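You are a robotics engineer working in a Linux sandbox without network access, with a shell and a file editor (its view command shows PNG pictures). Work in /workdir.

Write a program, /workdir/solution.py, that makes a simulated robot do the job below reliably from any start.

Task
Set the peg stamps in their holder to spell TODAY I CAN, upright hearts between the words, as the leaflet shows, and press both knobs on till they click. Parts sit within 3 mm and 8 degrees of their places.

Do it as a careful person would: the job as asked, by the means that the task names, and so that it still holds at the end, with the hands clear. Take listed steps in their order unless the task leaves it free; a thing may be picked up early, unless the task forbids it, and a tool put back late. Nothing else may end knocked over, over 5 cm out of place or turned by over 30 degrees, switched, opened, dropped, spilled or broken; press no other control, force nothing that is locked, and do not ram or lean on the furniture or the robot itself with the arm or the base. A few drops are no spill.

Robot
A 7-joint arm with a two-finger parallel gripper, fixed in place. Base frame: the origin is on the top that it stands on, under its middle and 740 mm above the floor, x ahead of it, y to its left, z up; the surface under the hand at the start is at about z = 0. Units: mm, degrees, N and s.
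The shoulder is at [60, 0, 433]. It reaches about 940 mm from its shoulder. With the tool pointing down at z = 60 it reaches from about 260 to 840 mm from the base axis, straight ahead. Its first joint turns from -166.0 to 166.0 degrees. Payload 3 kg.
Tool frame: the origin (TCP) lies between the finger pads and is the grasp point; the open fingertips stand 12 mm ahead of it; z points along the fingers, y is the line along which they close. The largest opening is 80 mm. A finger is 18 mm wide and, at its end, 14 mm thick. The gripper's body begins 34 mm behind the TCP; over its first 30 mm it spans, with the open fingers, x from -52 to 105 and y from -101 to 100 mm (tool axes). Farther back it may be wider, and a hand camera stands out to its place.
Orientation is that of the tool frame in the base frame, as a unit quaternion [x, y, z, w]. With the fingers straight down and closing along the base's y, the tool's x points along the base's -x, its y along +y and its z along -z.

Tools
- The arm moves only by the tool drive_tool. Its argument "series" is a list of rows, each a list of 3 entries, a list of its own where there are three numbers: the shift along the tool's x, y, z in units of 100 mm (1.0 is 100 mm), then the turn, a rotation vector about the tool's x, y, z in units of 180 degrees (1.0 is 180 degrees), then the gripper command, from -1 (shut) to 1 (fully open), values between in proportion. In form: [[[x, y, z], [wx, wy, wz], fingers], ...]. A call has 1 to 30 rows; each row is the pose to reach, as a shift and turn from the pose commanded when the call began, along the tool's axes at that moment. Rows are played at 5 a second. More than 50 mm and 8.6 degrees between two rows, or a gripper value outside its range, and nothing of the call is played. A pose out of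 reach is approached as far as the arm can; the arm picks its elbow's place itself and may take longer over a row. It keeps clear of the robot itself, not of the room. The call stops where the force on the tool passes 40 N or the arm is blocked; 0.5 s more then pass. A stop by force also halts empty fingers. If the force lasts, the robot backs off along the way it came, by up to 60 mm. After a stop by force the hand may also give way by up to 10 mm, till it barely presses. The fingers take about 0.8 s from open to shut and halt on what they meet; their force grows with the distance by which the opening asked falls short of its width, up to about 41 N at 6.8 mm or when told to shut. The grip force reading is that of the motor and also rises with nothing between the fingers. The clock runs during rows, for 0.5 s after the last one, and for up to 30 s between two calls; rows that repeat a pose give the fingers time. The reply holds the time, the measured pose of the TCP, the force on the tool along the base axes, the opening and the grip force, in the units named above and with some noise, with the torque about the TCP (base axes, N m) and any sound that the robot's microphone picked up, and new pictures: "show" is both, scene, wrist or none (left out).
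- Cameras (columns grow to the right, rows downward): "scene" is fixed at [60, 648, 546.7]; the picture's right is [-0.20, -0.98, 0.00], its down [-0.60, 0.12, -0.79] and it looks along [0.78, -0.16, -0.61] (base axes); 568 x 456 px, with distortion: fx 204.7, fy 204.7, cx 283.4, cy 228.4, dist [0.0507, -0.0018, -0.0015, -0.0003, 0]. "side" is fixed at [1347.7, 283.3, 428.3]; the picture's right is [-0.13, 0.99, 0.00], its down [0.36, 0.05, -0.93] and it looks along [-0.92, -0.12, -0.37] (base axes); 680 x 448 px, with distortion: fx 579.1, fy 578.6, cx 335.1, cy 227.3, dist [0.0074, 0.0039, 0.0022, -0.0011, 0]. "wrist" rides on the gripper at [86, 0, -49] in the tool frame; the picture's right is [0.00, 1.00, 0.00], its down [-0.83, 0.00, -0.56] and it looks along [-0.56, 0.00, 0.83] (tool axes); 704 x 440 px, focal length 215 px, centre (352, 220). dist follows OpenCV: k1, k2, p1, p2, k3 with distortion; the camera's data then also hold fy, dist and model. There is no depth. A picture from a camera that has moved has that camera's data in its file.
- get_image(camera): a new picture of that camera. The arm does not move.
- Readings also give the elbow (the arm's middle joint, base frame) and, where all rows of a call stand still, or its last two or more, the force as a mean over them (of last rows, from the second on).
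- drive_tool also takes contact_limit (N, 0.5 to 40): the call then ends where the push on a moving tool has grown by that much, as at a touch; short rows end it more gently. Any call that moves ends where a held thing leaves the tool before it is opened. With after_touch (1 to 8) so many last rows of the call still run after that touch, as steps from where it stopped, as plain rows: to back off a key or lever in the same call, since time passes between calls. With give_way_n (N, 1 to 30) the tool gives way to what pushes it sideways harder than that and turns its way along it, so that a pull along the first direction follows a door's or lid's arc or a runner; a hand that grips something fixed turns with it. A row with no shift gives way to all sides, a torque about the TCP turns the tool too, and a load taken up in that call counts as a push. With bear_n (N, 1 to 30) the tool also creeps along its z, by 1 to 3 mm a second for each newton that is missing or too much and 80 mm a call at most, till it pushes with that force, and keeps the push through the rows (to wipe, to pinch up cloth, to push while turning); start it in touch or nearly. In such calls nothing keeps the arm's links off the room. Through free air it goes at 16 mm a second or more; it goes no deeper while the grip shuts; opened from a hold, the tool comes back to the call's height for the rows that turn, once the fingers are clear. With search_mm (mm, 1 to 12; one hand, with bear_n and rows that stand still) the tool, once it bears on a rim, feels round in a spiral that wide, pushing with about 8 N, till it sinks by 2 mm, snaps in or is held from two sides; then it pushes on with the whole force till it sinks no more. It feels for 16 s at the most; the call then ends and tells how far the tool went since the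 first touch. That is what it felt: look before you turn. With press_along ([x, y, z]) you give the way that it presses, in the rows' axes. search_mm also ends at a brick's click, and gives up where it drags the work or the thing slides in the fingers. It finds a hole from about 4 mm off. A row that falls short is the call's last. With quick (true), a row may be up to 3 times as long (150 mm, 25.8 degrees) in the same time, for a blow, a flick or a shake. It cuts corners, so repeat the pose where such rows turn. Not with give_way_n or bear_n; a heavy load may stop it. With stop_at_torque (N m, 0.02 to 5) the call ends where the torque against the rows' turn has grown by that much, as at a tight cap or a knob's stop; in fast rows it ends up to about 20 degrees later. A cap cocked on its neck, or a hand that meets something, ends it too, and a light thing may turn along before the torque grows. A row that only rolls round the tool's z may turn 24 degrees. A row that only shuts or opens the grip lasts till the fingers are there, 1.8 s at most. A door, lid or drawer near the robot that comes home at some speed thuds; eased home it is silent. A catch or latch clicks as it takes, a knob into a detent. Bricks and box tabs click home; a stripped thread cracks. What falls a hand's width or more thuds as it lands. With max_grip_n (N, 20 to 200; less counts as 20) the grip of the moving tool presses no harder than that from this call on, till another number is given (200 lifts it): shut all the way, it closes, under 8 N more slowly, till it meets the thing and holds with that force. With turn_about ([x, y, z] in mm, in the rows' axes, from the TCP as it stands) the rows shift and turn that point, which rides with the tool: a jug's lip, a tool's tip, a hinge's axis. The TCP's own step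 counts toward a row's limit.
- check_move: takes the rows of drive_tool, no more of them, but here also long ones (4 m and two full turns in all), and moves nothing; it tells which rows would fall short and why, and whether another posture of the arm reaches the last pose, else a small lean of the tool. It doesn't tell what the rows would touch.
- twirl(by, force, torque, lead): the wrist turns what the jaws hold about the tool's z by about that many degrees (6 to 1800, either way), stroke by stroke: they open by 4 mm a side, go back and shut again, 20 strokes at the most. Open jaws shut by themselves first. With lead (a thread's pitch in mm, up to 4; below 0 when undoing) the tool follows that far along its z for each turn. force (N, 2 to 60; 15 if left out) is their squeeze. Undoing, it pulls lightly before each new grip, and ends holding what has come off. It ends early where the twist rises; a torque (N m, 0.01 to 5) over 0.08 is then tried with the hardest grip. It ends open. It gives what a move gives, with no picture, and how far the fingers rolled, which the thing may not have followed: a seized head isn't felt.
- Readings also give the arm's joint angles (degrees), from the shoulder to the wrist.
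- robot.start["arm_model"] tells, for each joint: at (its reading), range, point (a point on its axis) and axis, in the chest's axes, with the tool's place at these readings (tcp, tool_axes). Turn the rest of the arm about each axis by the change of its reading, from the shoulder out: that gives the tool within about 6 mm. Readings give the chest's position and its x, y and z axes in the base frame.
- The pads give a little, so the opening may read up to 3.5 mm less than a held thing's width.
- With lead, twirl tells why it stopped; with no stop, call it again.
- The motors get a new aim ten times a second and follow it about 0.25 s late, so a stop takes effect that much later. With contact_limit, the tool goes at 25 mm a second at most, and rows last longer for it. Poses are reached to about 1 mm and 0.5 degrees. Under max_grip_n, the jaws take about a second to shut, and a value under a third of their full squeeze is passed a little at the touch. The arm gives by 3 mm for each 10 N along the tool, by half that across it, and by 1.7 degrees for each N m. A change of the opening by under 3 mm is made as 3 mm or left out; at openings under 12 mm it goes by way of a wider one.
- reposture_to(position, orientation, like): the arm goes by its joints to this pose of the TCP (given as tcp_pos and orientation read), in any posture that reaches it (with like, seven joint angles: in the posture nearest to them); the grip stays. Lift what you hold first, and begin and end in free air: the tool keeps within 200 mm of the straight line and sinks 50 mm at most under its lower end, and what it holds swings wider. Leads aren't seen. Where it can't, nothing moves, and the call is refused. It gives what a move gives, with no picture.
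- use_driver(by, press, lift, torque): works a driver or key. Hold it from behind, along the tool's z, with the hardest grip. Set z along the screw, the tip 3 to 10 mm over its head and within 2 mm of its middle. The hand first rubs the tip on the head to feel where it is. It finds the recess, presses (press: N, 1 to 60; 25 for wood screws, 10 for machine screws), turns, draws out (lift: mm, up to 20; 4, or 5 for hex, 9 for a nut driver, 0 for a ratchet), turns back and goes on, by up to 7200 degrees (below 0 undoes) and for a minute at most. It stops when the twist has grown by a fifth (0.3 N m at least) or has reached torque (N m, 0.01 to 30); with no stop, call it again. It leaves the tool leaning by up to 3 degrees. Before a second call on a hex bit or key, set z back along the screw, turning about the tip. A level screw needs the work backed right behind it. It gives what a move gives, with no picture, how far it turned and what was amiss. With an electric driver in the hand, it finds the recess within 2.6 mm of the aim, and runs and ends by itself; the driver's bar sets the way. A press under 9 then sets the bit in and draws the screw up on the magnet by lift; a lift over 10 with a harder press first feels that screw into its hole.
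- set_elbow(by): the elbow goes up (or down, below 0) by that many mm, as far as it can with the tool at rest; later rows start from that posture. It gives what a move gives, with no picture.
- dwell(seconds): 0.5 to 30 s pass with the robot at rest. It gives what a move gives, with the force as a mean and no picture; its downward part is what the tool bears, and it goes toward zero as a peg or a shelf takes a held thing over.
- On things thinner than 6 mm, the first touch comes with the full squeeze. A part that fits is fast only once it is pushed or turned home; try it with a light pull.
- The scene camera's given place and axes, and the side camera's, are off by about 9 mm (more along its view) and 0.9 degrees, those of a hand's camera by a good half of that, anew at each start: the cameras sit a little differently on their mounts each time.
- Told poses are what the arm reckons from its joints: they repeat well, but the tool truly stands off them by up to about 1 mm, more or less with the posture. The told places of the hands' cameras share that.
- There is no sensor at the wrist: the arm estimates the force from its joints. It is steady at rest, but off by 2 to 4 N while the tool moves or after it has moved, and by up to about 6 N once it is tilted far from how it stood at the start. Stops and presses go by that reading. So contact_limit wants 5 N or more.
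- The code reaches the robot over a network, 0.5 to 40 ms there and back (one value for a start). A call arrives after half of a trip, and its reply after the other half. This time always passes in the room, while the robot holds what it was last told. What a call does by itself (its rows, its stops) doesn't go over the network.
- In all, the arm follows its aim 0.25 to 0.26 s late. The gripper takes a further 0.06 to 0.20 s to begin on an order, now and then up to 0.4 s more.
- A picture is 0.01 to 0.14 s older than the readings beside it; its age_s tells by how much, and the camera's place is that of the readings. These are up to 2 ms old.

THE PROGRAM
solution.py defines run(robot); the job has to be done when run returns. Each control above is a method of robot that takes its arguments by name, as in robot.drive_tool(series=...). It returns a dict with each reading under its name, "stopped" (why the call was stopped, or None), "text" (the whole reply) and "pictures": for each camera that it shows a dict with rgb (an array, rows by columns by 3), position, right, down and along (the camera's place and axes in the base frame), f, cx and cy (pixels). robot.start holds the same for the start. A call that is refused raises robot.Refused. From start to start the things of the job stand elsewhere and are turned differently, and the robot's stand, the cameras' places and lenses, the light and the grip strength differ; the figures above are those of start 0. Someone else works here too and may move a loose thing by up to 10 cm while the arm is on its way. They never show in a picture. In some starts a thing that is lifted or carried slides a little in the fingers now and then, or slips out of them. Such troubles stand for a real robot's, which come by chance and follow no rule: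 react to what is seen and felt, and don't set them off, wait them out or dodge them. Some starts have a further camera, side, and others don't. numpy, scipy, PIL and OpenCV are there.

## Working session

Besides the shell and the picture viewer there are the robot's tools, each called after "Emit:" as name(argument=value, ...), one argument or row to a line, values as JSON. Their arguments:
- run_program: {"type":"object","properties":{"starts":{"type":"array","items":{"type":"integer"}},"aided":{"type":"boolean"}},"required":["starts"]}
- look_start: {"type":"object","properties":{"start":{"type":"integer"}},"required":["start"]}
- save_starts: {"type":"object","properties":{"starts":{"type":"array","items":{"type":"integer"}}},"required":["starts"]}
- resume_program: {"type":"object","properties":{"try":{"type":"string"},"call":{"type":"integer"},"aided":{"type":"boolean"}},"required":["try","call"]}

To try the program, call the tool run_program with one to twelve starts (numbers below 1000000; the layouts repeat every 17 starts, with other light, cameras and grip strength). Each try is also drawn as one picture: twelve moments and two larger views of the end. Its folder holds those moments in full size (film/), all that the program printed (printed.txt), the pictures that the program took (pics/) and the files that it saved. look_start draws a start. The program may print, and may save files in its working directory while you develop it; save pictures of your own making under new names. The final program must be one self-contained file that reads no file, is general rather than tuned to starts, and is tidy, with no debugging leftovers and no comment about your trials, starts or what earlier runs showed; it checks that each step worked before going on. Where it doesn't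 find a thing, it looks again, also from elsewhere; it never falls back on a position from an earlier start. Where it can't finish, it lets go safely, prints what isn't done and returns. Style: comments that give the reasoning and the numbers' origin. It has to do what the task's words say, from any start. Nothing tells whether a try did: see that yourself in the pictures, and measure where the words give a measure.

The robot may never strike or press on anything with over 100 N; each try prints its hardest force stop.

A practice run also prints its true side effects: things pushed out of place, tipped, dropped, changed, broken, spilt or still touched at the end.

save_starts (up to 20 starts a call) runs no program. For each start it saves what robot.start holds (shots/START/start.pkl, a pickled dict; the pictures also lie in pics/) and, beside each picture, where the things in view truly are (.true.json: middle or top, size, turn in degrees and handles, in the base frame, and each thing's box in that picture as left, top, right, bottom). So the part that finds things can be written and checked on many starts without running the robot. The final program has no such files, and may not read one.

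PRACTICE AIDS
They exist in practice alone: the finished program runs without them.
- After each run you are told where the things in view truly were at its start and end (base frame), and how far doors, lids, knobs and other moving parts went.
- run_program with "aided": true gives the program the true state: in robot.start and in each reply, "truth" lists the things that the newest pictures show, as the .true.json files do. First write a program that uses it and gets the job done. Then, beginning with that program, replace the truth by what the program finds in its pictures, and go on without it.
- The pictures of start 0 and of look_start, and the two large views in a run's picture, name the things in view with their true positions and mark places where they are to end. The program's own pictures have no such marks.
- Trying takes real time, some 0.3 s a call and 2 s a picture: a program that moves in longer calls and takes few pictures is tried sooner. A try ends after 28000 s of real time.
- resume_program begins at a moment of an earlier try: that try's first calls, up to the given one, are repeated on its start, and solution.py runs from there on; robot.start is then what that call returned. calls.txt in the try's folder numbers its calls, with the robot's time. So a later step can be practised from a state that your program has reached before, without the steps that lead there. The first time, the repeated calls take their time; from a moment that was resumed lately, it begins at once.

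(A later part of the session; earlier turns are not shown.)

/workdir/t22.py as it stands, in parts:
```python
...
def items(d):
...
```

```bash
cd /workdir && sed -n 1360,1850p solution.py
```

```text
            mount, holder, shares = calibrate(views, fits)
            if min(shares) > 0.7:
                self.mount, self.scene.holder, self.calibrated = mount, holder, True
                return self.measure_board()
        raise Trouble("the pictures of the holder do not agree")

    def look_around(self, spot):
        """Look at a spot from three sides, and map what stands or lies near it."""
        scene, yaw = self.scene, self.arm.pose.yaw
        scene.loose = [part for part in scene.loose if apart(part.middle, spot) > 20]
        scene.doubt(spot, 60)
        self.arm.opening = 80
        looks = (self.look_at(spot, yaw + side, 28, 150) for side in (0, 65, -65, -130, 180, 130))
        views = list(islice(filter(None, looks), 3))
        if views and scene.holder_distance(spot) < 30:
            scene.holder = self.holder_in(views[0]) or scene.holder
        shown = [scene.update(view) for view in views]
        # From one side a fallen knob may look as if it stood.
        scene.loose = [part for part in scene.loose if part.kind == "stamp" or apart(part.middle, spot) > 90
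                       or not part.standing or sum(part in parts for parts in shown) >= min(2, len(views))]
        if scene.missing():
            scene.add_fallen(views, [stray for stray in scene.strays(views)[:8] if apart(stray, spot) < 130] + [spot])

    def take_stock(self):
        """Map everything anew, with more looks from other sides for as long as parts are missing."""
        scene, board = self.scene, self.scene.board
        self.arm.opening = 80
        views = [self.find_the_holder()]
        scene.loose = []
        scene.doubt(scene.holder.at, BAR_SIZE[0])
        scene.update(views[0])
        out = 1 if board.axes[:, 0] @ board.at > 0 else -1
        stations = [(0, -40, -90), (290 * out, -20, 90 + 90 * out), (-290 * out, -20, 90 - 90 * out)]
        stations += [(x, -20, -90) for x in (-290, -100, 100, 290)] + [(x, -20, 90) for x in (290, 100, -100, -290)]
        examined = []
        for number, (x, y, side) in enumerate(stations, 1):
            view = self.look_at(board.to_base([x, y, 0]), board.yaw + side, 22, 185)
            if view:
                scene.update(view)
                views.append(view)
            swept = number in (3, 7, 11)  # the whole board has been seen once more
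            for spot in [part.middle for part in scene.doubtful()] + scene.strays(views)[:6] if swept else []:
                if (scene.doubtful() or scene.missing()) and all(apart(spot, other) > 30 for other in examined):
                    examined.append(spot)
                    self.look_around(spot)
            if number >= 3 and not (scene.missing() or scene.doubtful() or scene.unchecked):
                break
        scene.filled -= {place for place in scene.unchecked if not scene.covering(place)}
        scene.unchecked &= scene.filled


# ---------------------------------------------------------------- the job

# The tool's yaw is that of the part's pose plus turn; shift sets the pads off centre, away from a neighbour.
Grasp = namedtuple("Grasp", "turn tilt shift")


def width_of(kind):
    return KNOB if kind == "knob" else HEAD


def by_ends(part, grasp):
    """Whether a lying part is taken from top to foot. That cannot right it, but gets it out of a corner."""
    return part.pose.tilt % 180 != 0 and abs(wrap(grasp.turn, 180)) > 45


def grasp_pose(part, grasp):
    """The pads on the middle of the head, with the fingertips above what the part sits or will sit on."""
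    aim = ToolPose([0, 0, 0], part.pose.yaw + grasp.turn, grasp.tilt)
    middle = part.middle if by_ends(part, grasp) else part.pose.to_base([0, 0, -HEAD_HEIGHT / 2])
    # A fallen part is taken nearer to the tips, which have to clear the board both before and after.
    tool = aim.moved(middle + grasp.shift * heading(aim.yaw) - aim.to_base([0, 0, 4 if part.standing else 7]))
    tips = tool.to_base(lattice([-FINGER_WIDTH / 2, FINGER_WIDTH / 2], [0], [TIP]))[:, 2].min()
    if part.standing:
        floor = part.pose.at[2] - HEAD_HEIGHT + (1.5 if part.kind == "stamp" else 0)
    else:
        floor = max(lowest(part.kind, part.pose), BOARD_TOP) + 3.5
    return tool.moved([0, 0, max(0, floor - tips)])


def width_across(part, grasp):
    across = part.pose.to_local(part.pose.at + heading(part.pose.yaw + grasp.turn + 90))
    return np.ptp(np.concatenate(SOLIDS[part.kind]) @ across)


def opening_for(part, grasp):
    """6 mm of play on either side, four times the error in a part's measured place."""
    return width_across(part, grasp) + 12


class Job(Surveyor):
    """Takes the parts to their places."""

    def __init__(self, robot):
        super().__init__(robot)
        self.carried = None  # the held part as it was on the map
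        self.taken_at = None  # the tool's pose when it was taken
        self.sighted = None  # its hold as the pictures show it
        self.failed = []  # tool poses at which a grasp went wrong
        self.spots_used = []  # where parts have been set aside
        self.begun = []  # the places that have been worked on
        self.homes = {}  # where the spare stamps stood
        self.setbacks = (Trouble, robot.Refused, ValueError, cv2.error)  # the last two from a fit with nothing to go on

    # ---- planning

    def can_stoop(self, tool, gap, least, ignore=None):
        """Whether the hand can go straight down to a pose from travelling height."""
        return all(self.room(tool.at_height(z), gap, ignore) > least for z in np.linspace(tool.at[2], CARRY, 5)) \
            and self.reachable(tool) and self.reachable(tool.at_height(CARRY))

    def wrist_travel(self, pose):
        return abs(self.arm.kinematics.roll(pose) - self.arm.kinematics.roll(self.arm.pose))

    def seat_pose(self, hold, place):
        """A tool pose that puts the held part in its place, with room to open the fingers; or None."""
        pose = self.scene.pose_in(place)
        if hold.kind == "knob":
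            turns = (0, 180, 30, -30, 150, -150)
        elif hold.quarters % 2:  # the fingers would be where the neighbours are
            turns = ()
        else:
            turns = (-90 * hold.quarters,)
        tools = [hold.tool_for(Pose(pose.at, pose.yaw + angle)) for angle in turns]
        tools.sort(key=lambda tool: self.wrist_travel(tool) + 10 * abs(wrap(tool.yaw - pose.yaw, 180)))
        return next((tool for tool in tools if self.can_stoop(tool, width_of(hold.kind) + 8, 0.5)), None)

    def grasps(self, part, place):
        """Feasible grasps, the best first, each with whether the part can go straight to a place from it.

        A stamp that is taken askew is set aside first, since the closing pads may or may not turn it square.
        """
        if part.kind == "knob" and part.pose.tilt % 180 == 0:
            turns = range(0, 360, 15)
        else:
            turns = [quarter + skew for quarter in range(0, 360, 90) for skew in (0, 12, -12, 24, -24, 36, -36)]
        tilts = (0, 10, -10, 20, -20, 30, 40) if part.standing else (-26, -22, -15, 0, 15, 30, 45, 52)

        def cost(grasp):
            tool = grasp_pose(part, grasp)
            askew = abs(wrap(grasp.turn, 90)) if part.kind == "stamp" or part.pose.tilt % 180 else 0
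            failures = sum(apart(tool.at, bad.at) < 10 and abs(wrap(tool.yaw - bad.yaw)) + abs(tool.tilt - bad.tilt) < 8
                           for bad in self.failed)
            to_do = 300 if by_ends(part, grasp) else unrest(Hold.of(part, tool).resting_tilt())
            return 2 * to_do + abs(grasp.tilt) + 10 * abs(grasp.shift) + askew * (1.5 if part.standing else 8) \
                + self.wrist_travel(tool) / 50 + 40 * failures

        options = [Grasp(*option) for option in product(turns, tilts, (0, 6, -6))]
        if part.standing and part.kind == "stamp":  # beyond the arm's reach, the fingertips can still nip its near edge
            options += [Grasp(quarter, tilt, -np.sign(tilt) * back)
                        for quarter, tilt, back in product(range(0, 360, 90), (-26, 32, 42), (9, 12, 15, 18))]
        options.sort(key=cost)
        square = [g for g in options if abs(g.tilt) <= 20 and not g.shift and (part.kind == "knob" or g.turn % 90 == 0)]
        for direct, grasp in [(True, g) for g in square if part.standing and place] + [(False, g) for g in options]:
            tool = grasp_pose(part, grasp)
            if self.can_stoop(tool, opening_for(part, grasp), 3, part) \
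                    and (not direct or self.seat_pose(Hold.of(part, tool), place)):
                yield grasp, direct

    def free_poses(self):
        """Places and headings for a part on the bare board; near and roomy ones first.

        They lie well inside the board, where the hand can come straight down however it is turned.
        They face along or across the arm, so that joint 7 can later reach any of the part's four sides.
        """
        scene, kinematics = self.scene, self.arm.kinematics
        sweep = turned((106, BOARD_TOP + 60))  # the hand's body as it turns above a part
        others = np.array([part.middle for part in scene.loose + scene.seated()] + [[0, 0, 0]])
        choices = []
        for spot in scene.board.to_base(raster(BOARD_SIZE[0] / 2 - 60, BOARD_SIZE[1] / 2 - 55, 20)).reshape(-1, 3):
            room = min(np.hypot(*(others - spot)[:, :2].T).min() - KNOB / 2, scene.holder_distance(spot))
            if room > 30 and 360 < apart(spot, kinematics.shoulder) < 660:
                hemmed_in = scene.clearance(spot * [1, 1, 0] + sweep, below=0) < 4
                tried = sum(apart(spot, other) < 40 for other in self.spots_used)
                choices.append((apart(spot, self.arm.pose.at) - 8 * min(room, 65) + 600 * hemmed_in + 60 * tried, spot))
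        for _, spot in sorted(choices, key=lambda choice: choice[0])[:60]:
            yaws = [kinematics.bearing(spot) + quarter + off for quarter in range(0, 360, 90) for off in (0, 15, -15)]
            for yaw in sorted(yaws, key=lambda yaw: self.wrist_travel(ToolPose(spot, yaw))):
                yield Pose(spot, yaw)

    # ---- taking hold

    def confirm(self, part):
        """Look at a part from just above and correct its pose, for someone may have moved it."""
        scene, spot, view = self.scene, part.middle, self.look()
        shown = scene.update(view)
        if part in shown:
            return
        if part not in scene.loose:
            if not scene.missing():  # the same picture shows where it has gone
                return
        elif part.standing and part.kind == "stamp":
            seen = fit_label(view, part.pose)
            if seen:
                return part.learn(seen, trust=True)
        else:
            others = [solid for other in scene.loose + scene.seated() if other is not part for solid in other.solids()]
            clear = view.without(in_front(others, lowest(part.kind, part.pose)))
            pose, share = fit_outline([view], [clear], part.kind, part.pose, spread=(2, 2, 4))
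            if share > 0.45:
                part.pose = pose
                return
        self.failed.append(self.arm.pose)
        raise Lost(f"the {part.name} is not where it was", spot)

    def approach(self, part, place):
        """Hover above a part. Returns a grasp and whether it is direct, or None if the look changed the plan."""
        arm, believed = self.arm, (part.name, part.letter_yaw)
        for grasp, direct in islice(self.grasps(part, place), 12):
            hover = grasp_pose(part, grasp).at_height(CARRY)
            arm.opening = opening_for(part, grasp)
            if not self.route(hover):
                continue
            self.travel(hover)
            self.confirm(part)
            if part not in self.scene.loose or part.name != believed[0] or abs(part.letter_yaw - believed[1]) > 45:
                return None
            tool = grasp_pose(part, grasp)
            if self.can_stoop(tool, arm.opening, 2, part) and arm.allows([tool.at_height(CARRY), tool]):
                return grasp, direct
        raise Trouble(f"there is no way to take hold of the {part.name}")

    def take(self, part, grasp):
        arm, tool = self.arm, grasp_pose(part, grasp)
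        self.go(tool.at_height(max(tool.at[2] + 24, CARRY - 24)))
        blocked = arm.move(tool, step=5, contact_limit=8)
        if not blocked:
            arm.grip(0)
        if blocked or not width_of(part.kind) - 4 < arm.gap < width_across(part, grasp) + 2:  # the pads give by 3.5 mm
            arm.grip(opening_for(part, grasp))
            self.failed.append(tool)
            self.mishaps.append(tool.at)
            raise Lost("the hand met something" if blocked else "the fingers did not close on the head", part.middle)
        self.scene.loose.remove(part)
        self.hold, self.carried, self.taken_at = Hold.of(part, arm.measured), part, tool
        # The picture has a bias of its own, so this first sight only serves to tell later changes.
        self.sighted = self.sight(self.look()) or self.hold
        if np.linalg.norm(self.sighted.at - self.hold.at) > 3.5 or abs(self.sighted.lean - self.hold.lean) > 5:
            self.hold = self.sighted
        self.go(tool.at_height(CARRY + max(0, tool.at[2] - PART_TOP)))

    def sight(self, view):
        """The hold as a picture shows it, or None if it does not show it plainly."""
        tool = self.arm.measured
        pose, share = fit_held(view, self.hold.kind, self.hold.part_at(tool).pose)
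        if share > 0.7:
            return self.hold._replace(at=tool.to_local(pose.at) * [1, 0, 1], lean=tool.tilt + pose.tilt)

    def follow_slide(self, view):
        """Correct the hold if the part has slid in the fingers; returns whether it has."""
        now = self.sight(view)
        if now is None:
            return False
        shift, tip = now.at - self.sighted.at, now.lean - self.sighted.lean
        # Light alone changes the fit by up to 1.2 mm along the line of sight and by 2 degrees.
        if np.linalg.norm(shift) < 1.5 and abs(tip) < 3:
            return False
        self.hold = self.hold._replace(at=self.hold.at + shift, lean=self.hold.lean + tip * (abs(tip) >= 3))
        self.sighted = now
        return True

    # ---- setting down

    def lower(self, tool, above, beyond):
        """Go down toward a pose, the last stretch by feel; returns how far above it the tool ends."""
        self.go(tool.moved([0, 0, above]))
        self.arm.move(tool.moved([0, 0, -beyond]), step=2, contact_limit=6)
        self.check_grip()
        return self.arm.measured.at[2] - tool.at[2]

    def release(self, play):
        self.arm.grip(self.arm.gap + play)
        self.hold = None
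        self.rise()

    def aside_pose(self, home):
        """A tool pose that puts the held part on the board: as at home, else anywhere, else back where it was."""
        hold = self.hold
        wanted = [Pose(home.at + shift, home.yaw - 90 * hold.quarters) for shift in lattice(*[[0, 15, -15]] * 2, [0])] \
            if home and self.carried.standing else []
        for tilt in (hold.resting_tilt(), hold.resting_tilt(steepest=32)):  # a steep hand needs much more room
            for pose in chain(wanted, self.free_poses()):
                tool = hold.tool_for(resting(hold.kind, pose.at, pose.yaw, tilt))
                outcome = Part(hold.kind, resting(hold.kind, pose.at, pose.yaw, settled(tilt)))
                if self.can_put(tool) and self.can_right(outcome) and self.route(tool.at_height(CARRY)):
                    return tool
        self.failed.append(self.taken_at)
        return self.taken_at

    def can_put(self, tool):
        load = np.concatenate(self.hold.part_at(tool).solids())
        return self.scene.clearance(load + [0, 0, 6]) > 5 and self.can_stoop(tool, self.arm.gap + 12, 1.5)

    def can_right(self, part):
        """Whether a part would stand, or could be stood up at the next go even if it lands 10 degrees askew."""
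        grasps = [Grasp(off + 180 * (part.pose.tilt < 0), -26, 0) for off in (-10, 10)]
        return part.pose.tilt == 0 or all(self.can_stoop(grasp_pose(part, g), opening_for(part, g), 3) for g in grasps)

    def set_aside(self, home=None):
        """Put the held part on the board, as upright as the hold allows."""
        for _ in range(4):
            tool = self.aside_pose(home)
            self.travel(tool.at_height(CARRY))
            view = self.look()
            self.scene.update(view)
            if not self.follow_slide(view) and self.can_put(tool):
                break
        short = self.lower(tool, 14, 5)
        if short > 10:
            self.scene.loose.append(Part("stamp", resting("stamp", self.hold.part_at(tool).middle, tool.yaw, 90)))
            raise Trouble("something is in the way")
        hold, part, final = self.hold, self.carried, settled(wrap(self.hold.lean - tool.tilt))
        pose = resting(hold.kind, hold.part_at(tool).middle, tool.yaw, final)
        if part.standing and final == 0:
            part.pose = Pose(pose.at, tool.yaw + 90 * round((part.pose.yaw - part.letter_yaw) / 90 + hold.quarters))
        else:
            part = Part(hold.kind, pose, sharpness=0.1 * (final == 0))
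        self.scene.loose.append(part)
        self.spots_used.append(pose.at)
        self.release(12)
        if final:  # there is no telling just how it has come to lie
            self.look_around(part.middle)

    def line_up(self, place):
        """Hover over a place and measure the part and the holder; returns the tool's goal, or None if it has none."""
        for _ in range(4):
            tool = self.seat_pose(self.hold, place)
            if tool is None:
                return None
            self.travel(tool.at_height(tool.at[2] + 45))
            view = self.look()
            self.follow_slide(view)
            holder = self.holder_in(view)
            if holder is None:
                self.find_the_holder()
                continue
            self.scene.holder = holder
            tool = self.seat_pose(self.hold, place)
            if tool and apart(tool.at, self.arm.pose.at) < 6:
                return tool
        raise Trouble("the holder does not stay put")

    def seat(self, place):
        """Carry the held part to its place and set it in."""
        arm, scene = self.arm, self.scene
        tool = self.line_up(place)
        if tool is None:
            return self.set_aside()
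        arm.sounds = []
        depth = PIN_HEIGHT if place.kind == "knob" else PART_HEIGHT - HEAD_HEIGHT
        short = self.lower(tool, depth + 8, 4)
        if short > depth + 7:
            raise Trouble("something is in the way")
        if short > depth / 2:  # it stands on the rim
            arm.drive([arm.pose] * 6, bear_n=10, search_mm=4, press_along=(-arm.pose.axes[2]).tolist())
            self.check_grip()
            short = arm.measured.at[2] - tool.at[2]
        if short > depth / 2:
            raise Trouble("the part does not go in")
        if place.kind == "knob":
            self.press_home()
        self.release(9)
        if place.kind == "stamp":
            # The search may have drawn the holder along by a mm or two.
            view = self.look()
            scene.holder = self.holder_in(view) or scene.holder
            seen = fit_label(view, scene.pose_in(place))
            if not seen or seen.name in GLYPHS and not scene.sits_in(seen, place):
                raise Lost("the stamp is not seen in its place", scene.pose_in(place).at)
        scene.filled.add(place)

    def press_home(self):
        """Push harder and harder till the knob clicks. The arm gives by 3 mm for each 10 N."""
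        def clicked():
            return any("snap" in sound or "click" in sound for sound in self.arm.sounds)

        for force in (18, 26, 34):
            if not clicked():
                self.arm.move(self.arm.pose.moved([0, 0, -4 - 0.3 * force]), step=1.5, contact_limit=force)
                self.check_grip()
        if not clicked():
            raise Trouble("the knob does not click")

    # ---- the whole of it

    def part_for(self, name, goal):
        """The nearest part of this name; failing that, a stamp that cannot be read as it lies."""
        for wanted in (name, "knob" if name == "knob" else "stamp"):
            parts = [part for part in self.scene.loose if part.name == wanted]
            if parts:
                return min(parts, key=lambda part: apart(part.middle, goal) - 1000 * part.standing)
        raise Trouble(f"no {name} is on the map")

    def shift(self, part, place=None, home=None):
        """One go at moving a part: to a place in the holder if it can be taken straight there, else aside."""
        try:
            plan = self.approach(part, place)
            if plan:
                grasp, direct = plan
                self.take(part, grasp)
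                self.seat(place) if direct else self.set_aside(home)
        except Lost as lost:
            print(f"Looking again: {lost}.")
            self.rise()
            self.look_around(lost.spot)

    def fill(self, place):
        for _ in range(12):
            if place in self.scene.filled:
                return
            part = self.part_for(place.name, self.scene.pose_in(place).at)
            blockers = [other for other in self.scene.covering(place) if other is not part]
            if blockers:
                self.shift(blockers[0])
            else:
                self.shift(part, place)
        raise Trouble(f"the {place.name} does not get to its place")

    def upset_spares(self):
        """The spare stamps that stood next to a mishap and no longer stand as they did."""
        def stands(name, home):
            return any(apart(part.pose.at, home.at) < 35 and abs(wrap(part.letter_yaw - home.yaw)) < 22
                       for part in self.scene.loose if part.name == name)

        return [name for name, home in self.homes.items()
                if any(apart(home.at, spot) < 90 for spot in self.mishaps) and not stands(name, home)]

    def note_spares(self):
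        for part in self.scene.loose:
            if part.name in SPARES and all(apart(part.middle, spot) > 120 for spot in self.mishaps):
                self.homes[part.name] = Pose(part.pose.at, part.letter_yaw)

    def put_spares_back(self):
        for _ in range(6):
            for name in self.upset_spares()[:1]:
                self.shift(self.part_for(name, self.homes[name].at), home=self.homes[name])

    def clear_hand(self):
        """Get the hand up and empty."""
        self.rise()
        if self.hold:
            self.set_aside()

    def undone(self):
        names = [place.name.replace("*", "heart") for place in self.scene.open_places()]
        return [f"the {name} is not in its place" for name in names + ["spare " + s for s in self.upset_spares()]]

    def work(self):
        """Each round begins by taking stock, so the last one checks the finished holder stamp by stamp."""
        for _ in range(8):
            try:
                self.clear_hand()
                if not self.scene.board or len(self.scene.board.leaflet_sides) > 1:
                    self.find_the_board()
                if not self.calibrated:
                    self.calibrate_camera()
                self.take_stock()
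                self.note_spares()
                if not self.undone():
                    return
                # A stamp that has given trouble waits for the others; the knobs come last in any case.
                for place in sorted(PLACES, key=lambda place: (place.kind == "knob", self.begun.count(place))):
                    self.begun.append(place)
                    self.fill(place)
                self.put_spares_back()
            except self.setbacks as trouble:
                print(f"Taking stock again: {trouble}.")

    def withdraw(self):
        """Leave the hand empty and well above the work."""
        try:
            self.clear_hand()
        except self.setbacks:
            if self.hold:  # no free spot can be reached, so put it down by feel where the hand is
                self.arm.move(self.arm.pose.at_height(BOARD_TOP + TIP), step=3, contact_limit=6)
                self.arm.grip(self.arm.gap + 12)
        if self.arm.pose.at[2] < 150:
            self.arm.move(self.arm.pose.at_height(150))


def run(robot):
    job = Job(robot)
    job.work()
    job.withdraw()
    undone = job.undone()
    if undone:
        print(f"Not done: {'; '.join(undone)}.")
    else:
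        print("Done: the holder reads TODAY I CAN and both knobs have clicked.")
```

```bash
mkdir -p /workdir/v && cd /workdir && cat > v/ends.py <<'EOF'
import numpy as np
# holder; t o d a y heart i heart c a n (as listed); knobs   -- x, y, z, yaw as reported after each run
E = {
201:"480 -265 19 135|568 -354 23 135|551 -335 23 135|534 -318 23 135|410 -193 23 135|498 -283 23 135|445 -230 23 135|463 -247 23 135|480 -265 23 135|427 -212 23 135|516 -301 23 135|392 -176 23 135|594 -380 38 0|366 -150 38 0",
202:"404 -259 19 0|279 -259 23 0|305 -259 23 -180|330 -259 23 0|504 -258 23 0|380 -259 23 0|455 -259 23 0|429 -259 23 0|405 -259 23 1|480 -259 23 0|355 -259 23 0|530 -259 23 0|242 -259 38 0|566 -259 38 0",
203:"449 -311 19 137|541 -396 23 137|522 -379 23 137|504 -362 23 137|376 -242 23 137|467 -327 23 136|413 -277 23 137|431 -293 23 -44|449 -310 23 137|395 -260 23 137|486 -345 23 137|358 -225 23 -44|567 -422 38 0|331 -200 38 0",
204:"527 103 19 -179|651 105 23 -179|626 104 23 -179|601 104 23 -179|426 100 23 -179|552 104 23 -179|476 101 23 -179|501 103 23 -179|527 102 23 -179|452 101 23 -179|576 104 23 -179|402 100 23 1|689 106 38 0|365 99 38 0",
205:"555 112 19 178|680 108 23 179|656 109 23 178|631 109 23 179|455 115 23 179|581 111 23 178|506 113 23 179|531 112 23 178|556 112 23 178|481 114 23 179|605 111 23 178|431 116 23 178|717 107 38 0|394 116 38 0",
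206:"538 129 19 178|663 125 23 178|637 126 23 179|612 127 23 178|438 132 23 178|563 128 23 178|488 131 23 179|513 130 23 179|538 129 23 178|463 132 23 179|587 128 23 178|413 133 23 178|700 124 38 0|376 134 38 0",
207:"427 333 19 45|339 244 23 45|356 261 23 45|374 279 23 45|497 404 23 45|409 315 23 45|461 369 23 46|444 351 23 46|427 332 23 45|479 387 23 45|391 297 23 45|514 422 23 45|313 217 38 0|540 448 38 0",
208:"501 -242 19 131|584 -336 23 131|567 -317 23 131|551 -298 23 131|435 -167 23 131|517 -261 23 131|468 -205 23 131|484 -223 23 -48|501 -242 23 131|452 -185 23 131|534 -279 23 131|419 -148 23 131|608 -364 38 0|394 -121 38 0",
209:"508 202 19 -179|634 204 23 -180|608 203 23 -179|584 203 23 -179|409 201 23 -180|533 202 23 -179|459 202 23 -179|483 202 23 -179|508 202 23 -180|434 201 23 -179|559 202 23 -179|384 201 23 180|670 204 38 0|346 200 38 0",
210:"497 -254 19 135|586 -342 23 136|568 -325 23 136|551 -307 23 136|426 -184 23 135|515 -272 23 136|462 -220 23 135|479 -237 23 135|497 -255 23 135|443 -202 23 135|533 -289 23 135|408 -167 23 135|612 -368 38 0|382 -141 38 0",
211:"533 124 19 175|658 114 23 175|633 116 23 175|608 117 23 175|434 132 23 176|558 122 23 174|483 129 23 175|509 126 23 175|534 124 23 176|458 130 23 175|583 120 23 175|409 135 23 175|695 110 38 0|372 138 38 0",
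212:"523 222 19 177|647 215 23 177|622 216 23 177|597 217 23 177|423 228 23 177|548 221 23 177|472 225 23 177|498 224 23 177|523 222 23 177|447 226 23 177|573 219 23 177|398 228 23 177|684 212 38 0|361 231 38 0",
}
def check(E):
    for s, t in E.items():
        r = np.array([x.split() for x in t.split("|")], float)
        h, a = r[0], np.radians(r[0, 3])
        loc = (r[1:, :2] - h[:2]) @ np.array([[np.cos(a), -np.sin(a)], [np.sin(a), np.cos(a)]])
        names = list("TODAY*I*CAN")
        order = np.argsort(loc[:11, 0])
        word = "".join(names[i] for i in order)
        off = np.hypot(loc[order, 0] - np.arange(-5, 6) * 25, loc[order, 1]).max()
        koff = np.hypot(abs(loc[11:, 0]) - 162, loc[11:, 1]).max()
        d = (r[1:12, 3] - h[3] + 180) % 360 - 180
        half = [n for n, x in zip(names, d) if abs(x) > 90]
        d = np.array([(x + 90) % 180 - 90 if n in "ION" else x for n, x in zip(names, d)])
        print(s, word, "stamp off %.1f knob off %.1f yaw %.0f" % (off, koff, abs(d).max()), set(r[1:12, 2]), set(r[12:, 2]), "half-turned:", half)
if __name__ == "__main__": check(E)
EOF
python3 v/ends.py; md5sum solution.py runs/024_start212/solution.py
```

```text
201 TODAY*I*CAN stamp off 1.5 knob off 0.7 yaw 0 {np.float64(23.0)} {np.float64(38.0)} half-turned: []
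202 TODAY*I*CAN stamp off 1.0 knob off 0.0 yaw 1 {np.float64(23.0)} {np.float64(38.0)} half-turned: ['O']
203 TODAY*I*CAN stamp off 1.1 knob off 0.7 yaw 1 {np.float64(23.0)} {np.float64(38.0)} half-turned: ['I', 'N']
204 TODAY*I*CAN stamp off 1.6 knob off 1.2 yaw 0 {np.float64(23.0)} {np.float64(38.0)} half-turned: ['N']
205 TODAY*I*CAN stamp off 1.3 knob off 1.9 yaw 1 {np.float64(23.0)} {np.float64(38.0)} half-turned: []
206 TODAY*I*CAN stamp off 1.2 knob off 0.7 yaw 1 {np.float64(23.0)} {np.float64(38.0)} half-turned: []
207 TODAY*I*CAN stamp off 1.5 knob off 1.6 yaw 1 {np.float64(23.0)} {np.float64(38.0)} half-turned: []
208 TODAY*I*CAN stamp off 1.0 knob off 1.5 yaw 1 {np.float64(23.0)} {np.float64(38.0)} half-turned: ['I']
209 TODAY*I*CAN stamp off 1.5 knob off 0.8 yaw 1 {np.float64(23.0)} {np.float64(38.0)} half-turned: []
210 TODAY*I*CAN stamp off 1.5 knob off 1.6 yaw 1 {np.float64(23.0)} {np.float64(38.0)} half-turned: []
211 TODAY*I*CAN stamp off 1.0 knob off 0.6 yaw 1 {np.float64(23.0)} {np.float64(38.0)} half-turned: []
212 TODAY*I*CAN stamp off 1.4 knob off 1.7 yaw 0 {np.float64(23.0)} {np.float64(38.0)} half-turned: []
bb79a72267a4f151f6f14eb4cb503fbf  solution.py
bb79a72267a4f151f6f14eb4cb503fbf  runs/024_start212/solution.py
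```

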